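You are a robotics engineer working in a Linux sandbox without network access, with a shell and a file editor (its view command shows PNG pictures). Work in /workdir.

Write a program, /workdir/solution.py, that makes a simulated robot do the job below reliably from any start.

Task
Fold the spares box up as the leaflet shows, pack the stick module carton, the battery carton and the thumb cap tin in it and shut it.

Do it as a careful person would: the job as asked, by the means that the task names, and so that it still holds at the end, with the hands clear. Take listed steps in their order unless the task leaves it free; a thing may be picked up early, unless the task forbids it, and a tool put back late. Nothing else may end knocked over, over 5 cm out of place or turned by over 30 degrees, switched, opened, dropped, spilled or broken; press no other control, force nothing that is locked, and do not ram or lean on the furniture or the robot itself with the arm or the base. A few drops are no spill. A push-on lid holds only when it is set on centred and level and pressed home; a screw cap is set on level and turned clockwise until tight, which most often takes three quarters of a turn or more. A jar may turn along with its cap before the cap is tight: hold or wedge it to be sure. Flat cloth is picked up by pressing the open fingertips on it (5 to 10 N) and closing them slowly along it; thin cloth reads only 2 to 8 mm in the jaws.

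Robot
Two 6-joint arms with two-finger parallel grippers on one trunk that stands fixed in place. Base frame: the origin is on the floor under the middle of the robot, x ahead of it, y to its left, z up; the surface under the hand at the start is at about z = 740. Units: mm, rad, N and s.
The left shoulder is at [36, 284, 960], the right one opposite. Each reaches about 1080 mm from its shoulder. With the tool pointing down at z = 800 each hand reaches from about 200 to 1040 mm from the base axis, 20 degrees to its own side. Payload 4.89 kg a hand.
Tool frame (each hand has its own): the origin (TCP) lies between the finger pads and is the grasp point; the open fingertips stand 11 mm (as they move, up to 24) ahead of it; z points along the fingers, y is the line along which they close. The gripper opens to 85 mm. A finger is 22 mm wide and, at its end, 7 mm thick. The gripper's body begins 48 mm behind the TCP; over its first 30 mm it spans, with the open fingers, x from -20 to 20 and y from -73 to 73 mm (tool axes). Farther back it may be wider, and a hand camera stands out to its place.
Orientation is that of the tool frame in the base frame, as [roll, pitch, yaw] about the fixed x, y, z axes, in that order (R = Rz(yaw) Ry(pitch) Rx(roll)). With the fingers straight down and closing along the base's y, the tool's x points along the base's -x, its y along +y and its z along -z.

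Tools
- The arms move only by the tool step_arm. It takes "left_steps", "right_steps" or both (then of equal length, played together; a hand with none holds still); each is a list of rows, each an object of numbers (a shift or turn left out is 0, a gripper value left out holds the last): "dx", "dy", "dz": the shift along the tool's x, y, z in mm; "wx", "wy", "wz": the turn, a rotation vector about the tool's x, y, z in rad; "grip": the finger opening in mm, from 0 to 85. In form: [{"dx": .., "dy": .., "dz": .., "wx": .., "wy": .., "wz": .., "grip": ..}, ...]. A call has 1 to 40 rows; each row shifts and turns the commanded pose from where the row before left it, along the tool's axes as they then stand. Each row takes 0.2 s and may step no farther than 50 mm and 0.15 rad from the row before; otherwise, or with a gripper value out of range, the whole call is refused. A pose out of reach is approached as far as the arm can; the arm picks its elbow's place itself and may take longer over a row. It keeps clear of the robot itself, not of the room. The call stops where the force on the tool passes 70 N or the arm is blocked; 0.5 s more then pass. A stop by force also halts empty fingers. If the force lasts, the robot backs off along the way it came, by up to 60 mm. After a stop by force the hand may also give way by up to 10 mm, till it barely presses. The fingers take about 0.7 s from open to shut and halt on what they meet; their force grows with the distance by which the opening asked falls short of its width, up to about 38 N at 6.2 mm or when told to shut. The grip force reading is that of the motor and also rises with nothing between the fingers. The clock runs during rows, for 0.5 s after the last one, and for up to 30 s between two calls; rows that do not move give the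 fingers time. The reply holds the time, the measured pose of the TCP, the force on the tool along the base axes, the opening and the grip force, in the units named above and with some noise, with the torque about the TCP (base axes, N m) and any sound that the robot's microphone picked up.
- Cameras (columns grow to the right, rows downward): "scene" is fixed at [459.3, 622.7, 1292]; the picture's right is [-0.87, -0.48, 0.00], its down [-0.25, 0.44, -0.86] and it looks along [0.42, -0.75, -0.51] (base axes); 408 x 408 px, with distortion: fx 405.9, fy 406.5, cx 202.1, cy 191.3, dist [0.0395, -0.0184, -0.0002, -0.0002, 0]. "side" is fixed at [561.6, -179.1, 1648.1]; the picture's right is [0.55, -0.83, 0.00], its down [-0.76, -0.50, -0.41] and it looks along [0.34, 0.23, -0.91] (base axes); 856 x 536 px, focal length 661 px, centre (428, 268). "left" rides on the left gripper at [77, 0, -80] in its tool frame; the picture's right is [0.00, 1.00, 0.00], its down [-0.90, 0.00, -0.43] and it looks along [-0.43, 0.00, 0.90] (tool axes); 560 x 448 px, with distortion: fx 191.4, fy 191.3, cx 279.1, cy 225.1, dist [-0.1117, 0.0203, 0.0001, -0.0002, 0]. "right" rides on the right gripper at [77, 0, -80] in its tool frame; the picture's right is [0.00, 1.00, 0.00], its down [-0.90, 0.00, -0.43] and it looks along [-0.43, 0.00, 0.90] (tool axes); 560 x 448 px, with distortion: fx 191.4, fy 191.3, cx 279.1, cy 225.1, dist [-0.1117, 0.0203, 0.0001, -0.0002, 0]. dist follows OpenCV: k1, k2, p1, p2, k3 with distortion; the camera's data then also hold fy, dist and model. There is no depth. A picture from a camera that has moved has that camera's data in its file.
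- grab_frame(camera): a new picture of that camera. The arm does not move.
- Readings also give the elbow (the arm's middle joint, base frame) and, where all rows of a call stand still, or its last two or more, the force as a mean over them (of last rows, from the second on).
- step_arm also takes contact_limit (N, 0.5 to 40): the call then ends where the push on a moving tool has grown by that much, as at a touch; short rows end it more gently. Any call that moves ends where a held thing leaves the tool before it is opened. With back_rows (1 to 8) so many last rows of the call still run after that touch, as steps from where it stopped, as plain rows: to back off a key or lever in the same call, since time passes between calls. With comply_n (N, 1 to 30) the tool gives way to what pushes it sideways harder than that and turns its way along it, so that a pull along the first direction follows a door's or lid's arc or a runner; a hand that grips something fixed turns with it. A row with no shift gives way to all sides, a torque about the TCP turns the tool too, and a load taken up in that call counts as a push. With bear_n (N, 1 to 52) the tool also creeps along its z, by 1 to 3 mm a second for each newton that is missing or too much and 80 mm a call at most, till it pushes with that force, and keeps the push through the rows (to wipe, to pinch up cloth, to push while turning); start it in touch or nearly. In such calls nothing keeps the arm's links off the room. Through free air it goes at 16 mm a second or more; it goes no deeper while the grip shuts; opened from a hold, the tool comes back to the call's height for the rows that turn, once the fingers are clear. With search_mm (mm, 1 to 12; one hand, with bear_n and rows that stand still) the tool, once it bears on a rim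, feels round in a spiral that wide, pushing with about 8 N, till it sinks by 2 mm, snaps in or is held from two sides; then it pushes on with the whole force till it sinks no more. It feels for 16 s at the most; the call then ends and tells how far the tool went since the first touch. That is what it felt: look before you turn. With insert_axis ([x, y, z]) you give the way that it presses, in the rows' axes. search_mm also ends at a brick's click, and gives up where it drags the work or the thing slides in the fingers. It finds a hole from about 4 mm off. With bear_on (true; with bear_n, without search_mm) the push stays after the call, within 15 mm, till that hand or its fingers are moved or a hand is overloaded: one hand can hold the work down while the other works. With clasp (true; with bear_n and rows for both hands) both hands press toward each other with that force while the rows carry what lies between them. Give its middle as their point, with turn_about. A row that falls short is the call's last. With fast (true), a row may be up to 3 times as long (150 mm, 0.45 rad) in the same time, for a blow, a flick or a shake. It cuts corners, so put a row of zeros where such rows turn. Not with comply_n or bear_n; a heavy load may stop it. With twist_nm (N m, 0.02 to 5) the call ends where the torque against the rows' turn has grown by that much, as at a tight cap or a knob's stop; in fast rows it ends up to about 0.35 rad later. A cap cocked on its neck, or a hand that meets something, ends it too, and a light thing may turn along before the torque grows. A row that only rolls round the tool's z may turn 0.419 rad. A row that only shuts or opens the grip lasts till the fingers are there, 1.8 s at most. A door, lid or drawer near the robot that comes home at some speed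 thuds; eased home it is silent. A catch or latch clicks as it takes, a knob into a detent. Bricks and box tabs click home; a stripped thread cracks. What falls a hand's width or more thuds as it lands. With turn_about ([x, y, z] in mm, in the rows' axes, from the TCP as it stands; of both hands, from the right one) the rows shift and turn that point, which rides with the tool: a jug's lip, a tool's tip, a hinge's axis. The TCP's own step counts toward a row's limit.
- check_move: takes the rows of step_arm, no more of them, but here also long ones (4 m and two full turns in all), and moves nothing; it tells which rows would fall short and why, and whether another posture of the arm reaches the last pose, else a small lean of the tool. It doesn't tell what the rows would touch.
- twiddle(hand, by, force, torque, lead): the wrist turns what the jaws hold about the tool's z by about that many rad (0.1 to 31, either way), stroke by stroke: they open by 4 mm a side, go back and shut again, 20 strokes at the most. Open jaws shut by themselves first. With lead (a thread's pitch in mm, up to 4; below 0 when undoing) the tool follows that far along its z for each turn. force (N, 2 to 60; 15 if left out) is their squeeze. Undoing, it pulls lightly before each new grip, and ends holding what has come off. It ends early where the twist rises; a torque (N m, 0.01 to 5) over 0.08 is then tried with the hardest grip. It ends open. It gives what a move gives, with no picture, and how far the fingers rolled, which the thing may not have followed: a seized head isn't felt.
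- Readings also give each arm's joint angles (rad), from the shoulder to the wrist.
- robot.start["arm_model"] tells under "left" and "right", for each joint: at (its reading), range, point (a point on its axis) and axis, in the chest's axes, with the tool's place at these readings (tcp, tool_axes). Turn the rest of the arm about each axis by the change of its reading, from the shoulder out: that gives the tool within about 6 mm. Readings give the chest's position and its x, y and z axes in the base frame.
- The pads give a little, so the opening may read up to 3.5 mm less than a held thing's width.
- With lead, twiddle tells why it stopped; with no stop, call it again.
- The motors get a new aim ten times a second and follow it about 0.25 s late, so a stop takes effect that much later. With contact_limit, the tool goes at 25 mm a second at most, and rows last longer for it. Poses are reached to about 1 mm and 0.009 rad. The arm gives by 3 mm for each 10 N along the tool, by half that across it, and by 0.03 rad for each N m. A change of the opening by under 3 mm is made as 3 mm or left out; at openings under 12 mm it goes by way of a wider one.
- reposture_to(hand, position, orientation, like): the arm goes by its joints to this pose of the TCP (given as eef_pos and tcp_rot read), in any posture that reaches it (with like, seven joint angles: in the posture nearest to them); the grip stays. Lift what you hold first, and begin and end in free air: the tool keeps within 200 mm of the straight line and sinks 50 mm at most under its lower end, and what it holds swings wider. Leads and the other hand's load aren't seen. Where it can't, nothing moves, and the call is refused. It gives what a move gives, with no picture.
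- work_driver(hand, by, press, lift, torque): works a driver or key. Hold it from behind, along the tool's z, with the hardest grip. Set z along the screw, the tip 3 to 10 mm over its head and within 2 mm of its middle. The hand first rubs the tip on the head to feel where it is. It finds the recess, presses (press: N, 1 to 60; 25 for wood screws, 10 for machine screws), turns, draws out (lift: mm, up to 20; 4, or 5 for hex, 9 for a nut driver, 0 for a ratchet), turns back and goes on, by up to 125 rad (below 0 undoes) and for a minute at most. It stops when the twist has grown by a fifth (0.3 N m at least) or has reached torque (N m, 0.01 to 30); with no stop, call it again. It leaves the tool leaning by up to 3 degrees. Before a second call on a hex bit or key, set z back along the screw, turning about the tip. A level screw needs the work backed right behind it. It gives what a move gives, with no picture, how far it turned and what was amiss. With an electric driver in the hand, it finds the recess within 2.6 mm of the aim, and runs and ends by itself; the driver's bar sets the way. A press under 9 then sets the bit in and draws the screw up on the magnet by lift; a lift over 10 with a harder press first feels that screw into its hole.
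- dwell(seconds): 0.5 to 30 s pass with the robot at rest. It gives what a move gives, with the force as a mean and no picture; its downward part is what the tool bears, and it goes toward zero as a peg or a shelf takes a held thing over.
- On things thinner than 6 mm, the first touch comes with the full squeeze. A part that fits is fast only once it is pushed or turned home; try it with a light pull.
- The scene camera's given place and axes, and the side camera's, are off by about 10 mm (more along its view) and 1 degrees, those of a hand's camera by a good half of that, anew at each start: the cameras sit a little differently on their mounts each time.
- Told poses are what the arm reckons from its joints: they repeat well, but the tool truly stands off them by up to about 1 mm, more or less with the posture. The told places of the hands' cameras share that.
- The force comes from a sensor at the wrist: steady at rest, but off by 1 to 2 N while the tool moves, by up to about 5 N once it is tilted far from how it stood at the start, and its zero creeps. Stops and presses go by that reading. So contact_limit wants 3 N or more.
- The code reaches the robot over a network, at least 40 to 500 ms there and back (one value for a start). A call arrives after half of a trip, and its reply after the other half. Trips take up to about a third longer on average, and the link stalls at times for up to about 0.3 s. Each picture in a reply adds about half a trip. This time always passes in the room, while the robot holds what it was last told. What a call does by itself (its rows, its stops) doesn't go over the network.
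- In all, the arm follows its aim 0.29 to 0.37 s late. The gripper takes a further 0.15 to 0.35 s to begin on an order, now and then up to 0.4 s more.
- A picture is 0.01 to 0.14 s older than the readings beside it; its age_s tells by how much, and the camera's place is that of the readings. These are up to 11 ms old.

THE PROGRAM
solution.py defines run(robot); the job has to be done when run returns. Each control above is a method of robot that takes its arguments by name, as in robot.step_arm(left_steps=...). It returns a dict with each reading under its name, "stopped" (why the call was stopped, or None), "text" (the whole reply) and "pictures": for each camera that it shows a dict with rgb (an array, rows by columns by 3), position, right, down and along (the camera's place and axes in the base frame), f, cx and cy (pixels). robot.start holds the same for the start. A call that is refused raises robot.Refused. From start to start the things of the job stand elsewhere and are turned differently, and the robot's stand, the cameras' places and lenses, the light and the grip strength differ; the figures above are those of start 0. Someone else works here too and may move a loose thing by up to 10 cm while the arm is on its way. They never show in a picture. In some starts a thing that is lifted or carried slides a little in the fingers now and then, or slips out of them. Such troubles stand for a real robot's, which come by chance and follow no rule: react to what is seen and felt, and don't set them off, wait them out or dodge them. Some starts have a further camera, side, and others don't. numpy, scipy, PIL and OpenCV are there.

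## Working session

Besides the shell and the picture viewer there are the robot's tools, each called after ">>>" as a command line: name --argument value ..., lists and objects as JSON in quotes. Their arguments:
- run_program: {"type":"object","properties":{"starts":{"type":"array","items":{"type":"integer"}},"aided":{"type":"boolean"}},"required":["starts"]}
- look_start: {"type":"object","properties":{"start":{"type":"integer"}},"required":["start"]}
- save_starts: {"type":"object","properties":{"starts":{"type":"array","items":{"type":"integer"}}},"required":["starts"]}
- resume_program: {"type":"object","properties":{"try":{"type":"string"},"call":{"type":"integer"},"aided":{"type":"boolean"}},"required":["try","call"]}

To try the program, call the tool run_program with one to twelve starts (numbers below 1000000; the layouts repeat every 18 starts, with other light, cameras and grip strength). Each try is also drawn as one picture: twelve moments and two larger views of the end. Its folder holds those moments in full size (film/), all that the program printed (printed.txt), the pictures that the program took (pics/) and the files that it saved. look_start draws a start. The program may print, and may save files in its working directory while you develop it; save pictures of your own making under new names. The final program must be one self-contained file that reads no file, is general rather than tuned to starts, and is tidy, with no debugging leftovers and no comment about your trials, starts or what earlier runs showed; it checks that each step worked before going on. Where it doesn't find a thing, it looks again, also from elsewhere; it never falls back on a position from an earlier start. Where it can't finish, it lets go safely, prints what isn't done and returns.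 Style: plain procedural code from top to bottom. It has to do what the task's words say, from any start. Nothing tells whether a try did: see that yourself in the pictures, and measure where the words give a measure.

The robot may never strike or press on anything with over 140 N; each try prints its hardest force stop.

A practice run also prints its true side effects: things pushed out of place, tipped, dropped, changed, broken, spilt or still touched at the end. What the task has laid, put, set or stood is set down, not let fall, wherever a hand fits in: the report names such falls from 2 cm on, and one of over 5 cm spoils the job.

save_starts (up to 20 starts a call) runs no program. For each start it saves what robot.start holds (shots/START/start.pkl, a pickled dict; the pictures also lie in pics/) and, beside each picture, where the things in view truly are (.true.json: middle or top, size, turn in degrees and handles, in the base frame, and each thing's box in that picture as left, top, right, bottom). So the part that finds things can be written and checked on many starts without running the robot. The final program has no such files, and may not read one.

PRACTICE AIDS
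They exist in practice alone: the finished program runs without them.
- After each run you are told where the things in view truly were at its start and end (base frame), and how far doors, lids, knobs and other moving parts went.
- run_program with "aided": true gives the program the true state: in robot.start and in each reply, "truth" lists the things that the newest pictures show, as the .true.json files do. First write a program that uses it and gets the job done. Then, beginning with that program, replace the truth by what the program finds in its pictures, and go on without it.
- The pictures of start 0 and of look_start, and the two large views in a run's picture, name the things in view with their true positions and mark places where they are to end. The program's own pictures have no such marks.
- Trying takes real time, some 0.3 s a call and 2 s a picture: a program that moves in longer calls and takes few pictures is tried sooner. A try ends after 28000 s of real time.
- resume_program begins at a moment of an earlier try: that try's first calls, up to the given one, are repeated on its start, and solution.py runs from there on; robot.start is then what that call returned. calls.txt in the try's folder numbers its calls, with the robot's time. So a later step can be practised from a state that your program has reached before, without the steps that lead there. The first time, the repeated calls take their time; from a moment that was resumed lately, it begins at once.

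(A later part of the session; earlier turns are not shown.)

```bash
cd /workdir; wc -l src/*.py
```

```text
   83 src/a_head.py
  164 src/b_move.py
   97 src/c_items.py
  342 src/c_vision.py
  487 src/d_fold.py
   31 src/dev_cheat.py
   41 src/dev_log.py
   17 src/dev_r.py
   18 src/dev_r_front.py
   77 src/dev_truth.py
  197 src/e_pack.py
  118 src/f_run.py
 1672 total
```

```bash
cd /workdir; cat src/a_head.py src/b_move.py
```

```text
"""Folds the spares box, packs the two cartons and the tin in it and shuts it.

Box frame: the origin lies on the table under the middle of the box's floor, u points
to the lid, v to the left of u and z up. A side or a hand is +1 (left) or -1 (right).
Lengths are in mm, angles in degrees and forces in N.
"""
import itertools
import re
from types import SimpleNamespace

import cv2
import numpy as np
from scipy import ndimage
from scipy.optimize import least_squares
from scipy.spatial.transform import Rotation

HAND = {1: "left", -1: "right"}
BOTH = (1, -1)
DOWN = np.diag([-1.0, 1.0, -1.0])
TABLE_ABOUT = 740.0
DEPTH, BREADTH = 500, 750  # of the part of the table that is searched, from its front left corner
SHOULDER = np.array([36.0, 284.0])
LENS = np.array([77.0, 0.0, -80.0])

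# The die-cut: hinges and edges as distances from the middle of the floor.
CARD = 2.5
SIDE_HINGE, SIDE_WIDTH = 86.4, 43.5
EAR_HINGE = 58.2
FRONT_HINGE, FRONT_HEIGHT, TOP_WIDTH, INNER_HEIGHT = -61.7, 42.9, 6.9, 41.5
BACK_HINGE, BACK_HEIGHT, LID_LENGTH = 61.8, 43.2, 112.3
WING_HINGE, WING_WIDTH = 81.7, 34.3
TUCK_HINGE, TUCK_LENGTH = 217.3, 34.7
RIM = 45.4
FRONT = ("front", 0), ("top", 0), ("inner", 0)
LOCKED = dict(zip(FRONT, (89.5, 92, 87)))
UNLOCKED = [dict(zip(FRONT, (wall, *roll))) for wall in range(0, 80, 4)
            for roll in ((0, 0), (10, 15), (22, 60), (42, 60), (56, 35))]
SHUT = {("back", 0): 87, ("lid", 0): 93, ("flap", 0): 86}

# The things to pack: length, width and height, the place (u, v) of each in the box, and
# the range of a carton's hue, as an angle in the plane of log(B/R) and log(G/R).
ITEMS = {
    "stick module carton": SimpleNamespace(size=(50, 42, 20), round=False, slot=(7, 50), hue=(35, 56)),
    "battery carton": SimpleNamespace(size=(56, 36, 18), round=False, slot=(7, 3), hue=(12, 35)),
    "thumb cap tin": SimpleNamespace(size=(48, 48, 20), round=True, slot=(7, -47), hue=None),
}

# What is known at present: readings, aims of the hands, table, box pose and fold angles.
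S = SimpleNamespace()


def sin(deg):
    return np.sin(np.radians(deg))


def cos(deg):
    return np.cos(np.radians(deg))


def ray(deg):
    return np.array([cos(deg), sin(deg)])


def rot(axis, deg):
    return Rotation.from_euler(axis, deg, degrees=True).as_matrix()


def wrap(deg, period=360):
    return (deg + period / 2) % period - period / 2


def box_axes():
    return rot("z", S.box[2])


def to_base(points):
    return np.r_[S.box[:2], S.table] + np.asarray(points, float) @ box_axes().T


def to_box(points):
    return (np.asarray(points, float) - np.r_[S.box[:2], S.table]) @ box_axes()


# ---------------------------------------------------------------- moving

def call(name, **args):
    reply = getattr(S.robot, name)(**args)
    if "left_eef_pos" in reply:
        S.now = reply
    return reply


def measured(s):
    angles = S.now[HAND[s] + "_tcp_rot"]
    return np.array(S.now[HAND[s] + "_eef_pos"], float), Rotation.from_euler("xyz", angles).as_matrix()


def opening(s):
    return S.now[HAND[s] + "_width"]


def force(s):
    """The force on the tool, in the box's axes."""
    return np.array(S.now[HAND[s] + "_ft_force"]) @ box_axes()


def reach(width):
    """How far the fingertips stand ahead of the TCP at this opening."""
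    return np.sqrt(57.15 ** 2 - (width / 2 - 5.7) ** 2) - 33.5


def fingertip(width=0, x=0, pad=0, up=0):
    """A tool point at the fingertips: x across them, on the +y or -y pad, so far up it."""
    return np.array([x, pad * width / 2, reach(width) - up])


def aim(place, axes, grip=None, point=fingertip()):
    """The waypoint that brings a tool point to a place; place and axes are the box's."""
    axes = box_axes() @ axes
    return to_base(place) - axes @ point, axes, grip


def where(s, point=fingertip()):
    position, axes = measured(s)
    return to_box(position + axes @ point)


def sideways(s):
    """Fingers down, closing along u, with the camera on the hand's own side."""
    return rot("z", -90 * s) @ DOWN


def backwards(lean):
    """Fingers down, closing along v, with the camera and the wrist toward +u."""
    return rot("y", lean) @ rot("z", 180) @ DOWN


def leaning(toward, deg):
    """The turn that moves the wrist of an upright tool toward a level direction."""
    return Rotation.from_rotvec(np.radians(deg) * np.array([-toward[1], toward[0], 0.0])).as_matrix()


def plan_rows(paths, speed, turn):
    """Rows for the hands' waypoints, played together, and the waypoint that each row heads for."""
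    at = {s: S.aim[s] for s in paths}
    rows, heading = {s: [] for s in paths}, []
    for i in range(max(len(path) for path in paths.values())):
        goal = {s: path[min(i, len(path) - 1)] for s, path in paths.items()}
        spin = {s: Rotation.from_matrix(at[s][1].T @ goal[s][1]).as_rotvec() for s in paths}
        seconds = max(max(np.linalg.norm(goal[s][0] - at[s][0]) / speed, np.linalg.norm(spin[s]) / turn)
                      for s in paths)
        count = max(1, int(np.ceil(seconds / 0.2)))
        heading += [i] * count
        for s in paths:
            position, axes = at[s]
            for _ in range(count):
                step = np.r_[(goal[s][0] - position) @ axes, spin[s]] / count
                row = dict(zip(("dx", "dy", "dz", "wx", "wy", "wz"), step.tolist()))
                if goal[s][2] is not None:
                    row["grip"] = float(goal[s][2])
                rows[s].append(row)
                axes = axes @ Rotation.from_rotvec(spin[s] / count).as_matrix()
            at[s] = goal[s][:2]
    return rows, heading


def move(paths, speed=150, turn=0.6, settle=False, **options):
    """Takes the hands through their waypoints and tells how that ended.

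    It returns "done", "touched" (with contact_limit) or "lost" (a carried thing is gone).
    With settle, the next move starts from where the hands are found to be.
    """
    rows, heading = plan_rows(paths, speed, turn)
    for first in range(0, len(heading), 40):
        steps = {HAND[s] + "_steps": rows[s][first:first + 40] for s in paths}
        reply = call("step_arm", **steps, **options)
        if not reply["stopped"]:
            continue
        S.aim = {s: measured(s) for s in BOTH}
        if "as much as was asked" in reply["stopped"]:
            return "touched"
        if "left the tool" not in reply["stopped"]:
            raise RuntimeError("a hand was stopped: " + reply["stopped"])
        if S.carried:
            return "lost"
        row = re.search(r"stopped in row (\d+)", reply["text"])
        done = heading[min(first + int(row.group(1)) - 1, len(heading) - 1)] if row else -1
        return move({s: path[min(done, len(path) - 1):] for s, path in paths.items()},
                    speed, turn, settle, **options)
    for s, path in paths.items():
        S.aim[s] = measured(s) if settle else path[-1][:2]
    return "done"


def go(s, path, **options):
    return move({s: path}, **options)


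def reaches(s, waypoint):
    rows, _ = plan_rows({s: [waypoint]}, 500, 2)
    return "fall short" not in call("check_move", **{HAND[s] + "_steps": rows[s]})["text"]


def shifted(s, step, grip=None):
    position, axes = S.aim[s]
    return position + box_axes() @ np.array(step, float), axes, grip


def wait(s, rows=3, grip=None, **options):
    return go(s, [shifted(s, (0, 0, 0), grip)] * rows, **options)


def raised(s, height, grip=None):
    """The waypoint straight above the hand, with the TCP at least this far over the table."""
    return shifted(s, (0, 0, max(0, S.table + height - S.aim[s][0][2])), grip)


def bear_down(s, newtons):
    """Presses down from just above a surface and keeps the push until the hand moves on."""
    way = np.array([-0.2, 0, -0.98]) @ S.aim[s][1]
    wait(s, 6, bear_n=newtons, bear_on=True, insert_axis=way.tolist(), settle=True)


def lift_off(s, by=35):
    go(s, [shifted(s, (0, 0, by))] * 3, settle=True)


def step_aside(s, height=95, distance=160):
    """Lifts the hand over the box's walls and takes it out to its own side."""
    above, axes, _ = raised(s, height)
    beside = above.copy()
    beside[1] = S.box[1] + s * max(s * (above[1] - S.box[1]), distance)
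    go(s, [(above, axes, None), (beside, axes, None)])


def push(s, way, newtons, zero, first, most):
    """Pushes along a way in short steps until the force at rest is reached; returns that force."""
    way, step, gone = np.array(way, float), first, 0
    while True:
        go(s, [shifted(s, way * step)] * 2, speed=20)
        gone += step
        felt = (zero - force(s)) @ way
        if felt > 0.8 * newtons or gone >= most:
            return felt
        step = float(np.clip((newtons - felt) / 2.4, 0.5, 4))
```

```bash
cd /workdir; cat src/c_vision.py
```

```text
# ---------------------------------------------------------------- seeing the box

def die_cut():
    """The hinged panels, parents first: parent, crease and cut edges, as they lie in the flat blank."""
    def both_ways(*half):
        return [(u, -v) for u, v in half[::-1]] + list(half)

    def across(u, half_width):
        return both_ways((u, half_width))

    def two_edges(*edge):
        return [edge, [(u, -v) for u, v in edge]]

    top, inner = FRONT_HINGE - FRONT_HEIGHT, FRONT_HINGE - FRONT_HEIGHT - TOP_WIDTH
    lid, rim = BACK_HINGE + BACK_HEIGHT, SIDE_HINGE + SIDE_WIDTH
    panels = {
        ("front", 0): (FLOOR, across(FRONT_HINGE, 86), two_edges((-66, 87), (top, 87))),
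        ("top", 0): (("front", 0), across(top, 86), two_edges((top, 87), (inner, 87))),
        ("inner", 0): (("top", 0), across(inner, 82), [both_ways((-153, 82.5), (inner, 82.5))]),
        ("back", 0): (FLOOR, across(BACK_HINGE, 86), two_edges((66, 87), (lid, 87))),
        ("lid", 0): (("back", 0), across(lid, 81), two_edges((210, WING_HINGE), (TUCK_HINGE, WING_HINGE))),
        ("flap", 0): (("lid", 0), across(TUCK_HINGE, 76), [both_ways((252, 66), (TUCK_HINGE, 77.5))]),
    }
    for s in BOTH:
        for name, parent, crease, edge in (
                ("side", FLOOR, [(-EAR_HINGE, SIDE_HINGE), (EAR_HINGE, SIDE_HINGE)],
                 [(-EAR_HINGE, rim), (EAR_HINGE, rim)]),
                ("front ear", ("side", s), [(-EAR_HINGE, 89), (-EAR_HINGE, 127.5)],
                 [(-EAR_HINGE, 127.5), (-94, 127.5), (-114.5, 118), (-114.5, 89), (-EAR_HINGE, 89)]),
                ("back ear", ("side", s), [(EAR_HINGE, 89), (EAR_HINGE, 127.5)],
                 [(EAR_HINGE, 127.5), (90, 127.5), (108, 118), (108, 89), (EAR_HINGE, 89)]),
                ("wing", ("lid", 0), [(110, WING_HINGE), (210, WING_HINGE)],
                 [(110, WING_HINGE), (112, 88), (124, 103), (148, 116), (197, 116), (210, WING_HINGE)])):
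            panels[name, s] = parent, np.multiply(crease, (1, s)), [np.multiply(edge, (1, s))]
    return panels


def model_of(panels):
    """Hinges and outlines of the panels, and marks to look for along their creases, edges and slots."""
    model = SimpleNamespace(keys=[FLOOR] + list(panels), parent=[0], pivot=[None], axis=[None], outline=[None])
    marks = []

    def mark(index, kind, start, end, middle):
        start, end = np.array(start, float), np.array(end, float)
        length = np.linalg.norm(end - start)
        along = (end - start) / length
        outward = np.array([along[1], -along[0]])
        outward *= np.sign(outward @ (start - middle))
        count = int(length / 8.5)
        for i in range(count):
            marks.append(np.r_[index, kind, start + (end - start) * (i + 0.5) / count, 0, along, 0, outward, 0])
        return outward

    for s in BOTH:
        mark(0, SLOT, (-55, 30 * s), (-55, 65 * s), (0, 0))
    for index, (parent, crease, edges) in enumerate(panels.values(), 1):
        outline = cv2.convexHull(np.vstack([crease] + edges).astype(np.float32))[:, 0].astype(float)
        inward = mark(index, CREASE, *crease, outline.mean(0))
        for edge in edges:
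            for start, end in zip(edge[:-1], edge[1:]):
                mark(index, CUT, start, end, outline.mean(0))
        model.parent.append(model.keys.index(parent))
        model.pivot.append(np.r_[crease[0], 0])
        model.axis.append(np.array([-inward[1], inward[0], 0]))
        model.outline.append(outline)
    marks = np.array(marks)
    model.panel, model.kind = marks[:, 0].astype(int), marks[:, 1].astype(int)
    model.point, model.along, model.outward = marks[:, 2:5], marks[:, 5:8], marks[:, 8:11]
    return model


FLOOR = ("floor", 0)
SLOT, CREASE, CUT = range(3)
LINE, STEP, FLUTES = range(3)
MODEL = model_of(die_cut())


def panel_poses(fold):
    axes, origins = [np.eye(3)], [np.array([0, 0, CARD / 2])]
    turns = Rotation.from_rotvec([np.radians(fold[key]) * axis
                                  for key, axis in zip(MODEL.keys[1:], MODEL.axis[1:])]).as_matrix()
    for parent, pivot, turn in zip(MODEL.parent[1:], MODEL.pivot[1:], turns):
        origins.append(origins[parent] + axes[parent] @ (pivot - turn @ pivot))
        axes.append(axes[parent] @ turn)
    return np.array(axes), np.array(origins)


def posed(poses, panel, vectors, points=False):
    """Vectors or points of the flat blank as they stand in the folded box."""
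    return np.einsum("nij,nj->ni", poses[0][panel], vectors) + (poses[1][panel] if points else 0)


def camera(view, mount=None):
    """The place and the axes of a view's camera, with the error of its mount taken out."""
    mount = S.mount[view.hand] if mount is None else mount
    turn = Rotation.from_rotvec(np.radians(mount[3:])).as_matrix()
    return view.place + view.axes @ mount[:3], view.axes @ turn


def project(view, points, mount=None):
    """The pixels of points of the base frame."""
    place, axes = camera(view, mount)
    x, y, z = np.moveaxis((points - place) @ axes, -1, 0)
    z = np.maximum(z, np.hypot(x, y) / 2.4 + 1e-6)
    x, y = x / z, y / z
    k1, k2, p1, p2, k3 = view.dist
    r2 = x * x + y * y
    scale = 1 + r2 * (k1 + r2 * (k2 + r2 * k3))
    return np.stack([x * scale + 2 * p1 * x * y + p2 * (r2 + 2 * x * x),
                     y * scale + 2 * p2 * x * y + p1 * (r2 + 2 * y * y)], -1) * view.focal + view.centre


def sample(image, pixels):
    """The image's values at whole pixels, and zero outside it."""
    x, y = np.moveaxis(np.rint(pixels).astype(int), -1, 0)
    inside = (x >= 0) & (x < image.shape[1]) & (y >= 0) & (y < image.shape[0])
    return image[y * inside, x * inside] * inside


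def view_from(s, picture):
    light = np.log(picture["rgb"].astype(np.float32) + 8)
    return SimpleNamespace(
        hand=s, light=light, place=np.array(picture["position"], float),
        axes=np.array([picture[axis] for axis in ("right", "down", "along")], float).T,
        focal=np.array([picture["f"], picture.get("fy", picture["f"])]),
        centre=np.array([picture["cx"], picture["cy"]]), dist=picture.get("dist", np.zeros(5)))


def take_view(s):
    return view_from(s, call("grab_frame", camera=HAND[s])["pictures"][HAND[s]])


def with_cues(view):
    """Adds how much each pixel looks like a dark line, a step or a fluted edge, in twelve directions."""
    bright, pale = view.light[..., :2].mean(2), view.light[..., 2] - view.light[..., 0]
    smooth = cv2.GaussianBlur(np.dstack([bright, pale]), (0, 0), 1.2)
    warm = smooth[..., 1] < np.percentile(smooth[..., 1], 85) - 0.25
    black = (smooth[..., 0] < np.median(smooth[..., 0][warm]) - 0.95) & ~warm
    hands = cv2.dilate(cv2.morphologyEx(black.astype(np.uint8), cv2.MORPH_OPEN, np.ones((5, 5))), np.ones((9, 9)))
    view.clear = hands == 0
    view.clear[:3], view.clear[-3:], view.clear[:, :3], view.clear[:, -3:] = False, False, False, False
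    slope = [cv2.Sobel(cv2.GaussianBlur(bright, (0, 0), 0.7), -1, dx, 1 - dx, ksize=1) / 2 for dx in (1, 0)]
    y, x = np.mgrid[-10:11, -10:11]
    view.cues = np.zeros((3, 12) + bright.shape, np.float32)
    for i in range(12):
        across, along = x * cos(15 * i) + y * sin(15 * i), y * cos(15 * i) - x * sin(15 * i)

        def bell(width):
            weights = np.exp(-across ** 2 / (2 * width ** 2) - along ** 2 / 32)
            return weights / weights.sum()

        line = cv2.filter2D(bright, -1, bell(3.2) - bell(1.2))
        edge = across * bell(1.1) / np.abs(across * bell(1.1)).sum() * 2
        step = np.hypot(cv2.filter2D(pale, -1, edge) / 0.05, cv2.filter2D(bright, -1, edge) / 0.12)
        ripple = slope[1] * cos(15 * i) - slope[0] * sin(15 * i)
        flutes = cv2.filter2D(np.abs(ripple), -1, bell(1.0)) - np.abs(cv2.filter2D(ripple, -1, bell(1.0)))
        for cue, strength in ((LINE, np.maximum(line, 0) / 0.014), (STEP, step), (FLUTES, flutes / 0.03)):
            view.cues[cue, i] = strength ** 2 / (1 + strength ** 2) * view.clear
    return view


def visible_marks(view, box, fold, every=1):
    """The marks that this view can show: their panels, places and directions, and the cue of each."""
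    poses, panel = panel_poses(fold), MODEL.panel
    eye = (camera(view)[0] - np.r_[box[:2], S.table]) @ rot("z", box[2])
    middle = posed(poses, panel, MODEL.point, True)
    sight = (eye - middle) / np.linalg.norm(eye - middle, axis=1)[:, None]
    face, other = poses[0][panel, :, 2], poses[0][np.array(MODEL.parent)[panel], :, 2]
    facing, bend = np.sign((face * sight).sum(1)), (face * other).sum(1)
    valley = (facing > 0) & ((other * sight).sum(1) > 0)
    end_on = (posed(poses, panel, MODEL.outward) * sight).sum(1) > 0.62

    cue = np.where(MODEL.kind == CUT, STEP, LINE)
    offset = face * facing[:, None] * CARD / 2
    fluted = (MODEL.kind == CUT) & end_on & (np.abs(MODEL.along[:, 0]) > 0.7)
    cue[fluted], offset[fluted] = FLUTES, 0
    corner = (MODEL.kind == CREASE) & (bend < cos(25))
    cue[corner] = STEP
    offset[corner] = ((face + other) * (np.where(valley, 1, -1) / (1.2 + bend))[:, None] * CARD / 2)[corner]

    points, shown = middle + offset, np.arange(len(panel)) % every == 0
    for index, outline in enumerate(MODEL.outline[1:], 1):
        start, end = (points - poses[1][index]) @ poses[0][index], (eye - poses[1][index]) @ poses[0][index]
        part = start[:, 2] / (start[:, 2] - end[2] + 1e-9)
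        hit = (start + part[:, None] * (end - start))[:, None, :2] - outline
        sides = np.roll(outline, -1, 0) - outline
        inside = (sides[:, 0] * hit[..., 1] - sides[:, 1] * hit[..., 0] > -np.hypot(*sides.T)).all(1)
        own = (panel == index) | (MODEL.kind == CREASE) & (np.array(MODEL.parent)[panel] == index)
        shown &= own | ~(inside & (part > 0.004) & (part < 1))
    flat = MODEL.point + np.einsum("nji,nj->ni", poses[0][panel], offset)
    return SimpleNamespace(shown=shown, panel=panel[shown], point=flat[shown], along=MODEL.along[shown], cue=cue[shown])


def mark_pixels(view, marks, box, fold, mount=None, shift=np.zeros(3)):
    """Where the marks fall in the picture, and the directions across them there."""
    poses, axes = panel_poses(fold), rot("z", box[2])
    points = posed(poses, marks.panel, marks.point, True) @ axes.T + np.r_[box[:2], S.table] + shift
    pixels = project(view, points, mount)
    along = project(view, points + posed(poses, marks.panel, marks.along) @ axes.T, mount) - pixels
    return pixels, along[..., ::-1] * (1, -1) / (np.linalg.norm(along, axis=-1, keepdims=True) + 1e-9)


def cue_at(cues, marks, pixels, across):
    """How well each mark shows at these pixels."""
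    turn = np.rint(np.degrees(np.arctan2(across[..., 1], across[..., 0])) / 15).astype(int) % 12
    rows, columns = cues.shape[2:]
    x, y = np.clip(pixels[..., 0], 0, columns - 2), np.clip(pixels[..., 1], 0, rows - 2)
    return sum(cues[marks.cue, turn, y.astype(int) + j, x.astype(int) + i]
               * np.abs(1 - i - x % 1) * np.abs(1 - j - y % 1) for i in (0, 1) for j in (0, 1))


def evidence(view, box, fold, counted=None):
    """How well the counted marks, or all of them, show in the picture: one figure for each mark."""
    marks = visible_marks(view, box, fold)
    pixels, across = mark_pixels(view, marks, box, fold)
    strength = cue_at(view.cues, marks, pixels + np.array([-1, 0, 1])[:, None, None] * across, across).max(0)
    return strength[sample(view.clear, pixels) & (counted is None or counted[marks.shown])] - 0.4


def clarity(view, box, fold):
    shown = evidence(view, box, fold)
    return shown.sum() / max(len(shown), 100)


def search_pose(view, box, fold, distance, angle, step):
    """The box poses around a given one whose marks show best: one for each turn tried, the best first."""
    grid = np.arange(-distance, distance + 0.1, step)
    shifts = np.stack(np.meshgrid(grid, grid, 0), -1).reshape(-1, 1, 3)
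    marks, found = visible_marks(view, box, fold, every=1 + step // 4), []
    cues = ndimage.maximum_filter(view.cues, (1, 1, step - 1, step - 1))
    for turn in np.arange(-angle, angle + 0.1, step / 2):
        pixels, across = mark_pixels(view, marks, box + (0, 0, turn), fold, shift=shifts)
        score = (cue_at(cues, marks, pixels, across) - cues.mean() * sample(view.clear, pixels)).sum(1)
        found.append((score.max(), box + np.r_[shifts[score.argmax(), 0, :2], turn]))
    return [pose for _, pose in sorted(found, key=lambda pair: -pair[0])]


def find_pose(view, box, fold, distance=0, angle=0):
    """The pose that shows best: close to a given one or, with a distance and an angle, that far around it."""
    rough = search_pose(view, box, fold, distance, angle, 7)[:4] if distance else [box]
    poses = [refine([view], search_pose(view, pose, fold, 10, 3, 2)[0], fold)[0] for pose in rough]
    return max(poses, key=lambda pose: clarity(view, pose, fold))


def swings(*keys, first=0, last=111):
    """All the ways in which these creases may stand."""
    return [dict(zip(keys, angles)) for angles in itertools.product(range(first, last, 3), repeat=len(keys))]


def best_fold(view, box, fold, choices):
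    """The fold angles with that one of the choices whose panels show best; in doubt, one near the given angles."""
    moving = np.array([key in choices[0] for key in MODEL.keys])
    for index, parent in enumerate(MODEL.parent):
        moving[index] |= moving[parent]
    counted = np.where(MODEL.kind == CREASE, moving[MODEL.parent][MODEL.panel], moving[MODEL.panel])

    def merit(choice):
        change = max(abs(choice[key] - fold[key]) for key in choice)
        return evidence(view, box, {**fold, **choice}, counted).sum() - 1.5 * min(change / 25, 1)

    return {**fold, **max(choices, key=merit)}


def match(view, box, fold, radius):
    """Finds each visible mark in the picture, within so many pixels across it."""
    marks = visible_marks(view, box, fold)
    pixels, marks.across = mark_pixels(view, marks, box, fold)
    offsets = np.arange(-radius, radius + 0.1, 0.25)
    strength = cue_at(view.cues, marks, pixels + offsets[:, None, None] * marks.across, marks.across)
    strength = strength / (1.05 - strength)
    peak = (strength * np.exp(-(offsets[:, None] / radius) ** 2 / 3)).argmax(0)
    height = strength[peak, np.arange(len(peak))]
    weights = np.maximum(strength - 0.6 * height, 0) * (np.abs(offsets[:, None] - offsets[peak]) < 2.1) + 1e-9
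    marks.target = pixels + (offsets @ weights / weights.sum(0))[:, None] * marks.across
    marks.weight = np.sqrt(height / (1 + height)) * (height > 0.3) * (peak > 0) * (peak < len(offsets) - 1)
    return marks


def fit(views, matches, box, fold, fold_play=0, mounts=False):
    """The box pose that lays the marks on their matches; fold angles and camera mounts may give as well."""
    keys = MODEL.keys[1:] if fold_play else []

    def unpack(values):
        angles = {key: fold[key] + change for key, change in zip(keys, values[3:])}
        return values[:3], {**fold, **angles}, dict(zip(BOTH, values[-12:].reshape(2, 6))) if mounts else S.mount

    def misfit(values):
        pose, angles, mount = unpack(values)
        errors = np.concatenate([
            ((mark_pixels(view, marks, pose, angles, mount[view.hand])[0] - marks.target) * marks.across).sum(1)
            * marks.weight for view, marks in zip(views, matches)])
        return np.r_[np.sign(errors) * np.sqrt(np.log1p((errors / 0.7) ** 2)), (values - start) / play]

    start = np.r_[box, np.zeros(len(keys) + 12 * mounts)]
    play = np.r_[30, 30, 10, [fold_play if abs(fold[key]) > 4 else 0.2 for key in keys],
                 [2, 2, 2, 0.25, 0.25, 0.25] * 2 * mounts]
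    first = start + np.r_[np.zeros(len(start) - 12), S.mount[1], S.mount[-1]] if mounts else start
    return unpack(least_squares(misfit, first, x_scale=np.minimum(play, 1), max_nfev=12).x)


def refine(views, box, fold, fold_play=0):
    angles = fold
    for radius in (5, 3, 2):
        box, angles, _ = fit(views, [match(view, box, angles, radius) for view in views], box, fold, fold_play)
    return box, angles


def calibrate(views, box):
    """Finds the cameras' mounts and the flat blank's pose from several views; tells whether all of them agree."""
    boxes = [find_pose(view, box, S.fold, 21, 3.5) for view in views]
    S.box = np.median(boxes, 0)
    for radius in (6, 5, 3, 2, 2):
        matches = [match(view, pose, S.fold, radius) for view, pose in zip(views, boxes)]
        S.box, _, S.mount = fit(views, matches, S.box, S.fold, mounts=True)
        boxes = [S.box] * len(views)
    return min(clarity(view, S.box, S.fold) for view in views) > 0.18


def see_box(view, unsure):
    """Updates the box's pose and fold angles from a view, and tells whether the box shows in it.

    Each member of unsure lists the ways in which some of the panels may stand.
    """
    best = 0.2, None, None
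    for distance, angle in ((0, 0), (112, 28)):
        box, fold = find_pose(view, S.box, S.fold, distance, angle), S.fold
        for choices in unsure:
            fold = best_fold(view, box, fold, choices)
        box, fold = refine([view], box, fold, 3)
        best = max(best, (clarity(view, box, fold), box, fold), key=lambda found: found[0])
        if best[0] > 0.28:
            break
    if best[1] is not None:
        S.box, S.fold = best[1:]
    return best[1] is not None


def measure_box(s, *unsure):
    if not see_box(with_cues(take_view(s)), unsure):
        raise RuntimeError("the box is not to be seen as it was expected")
```

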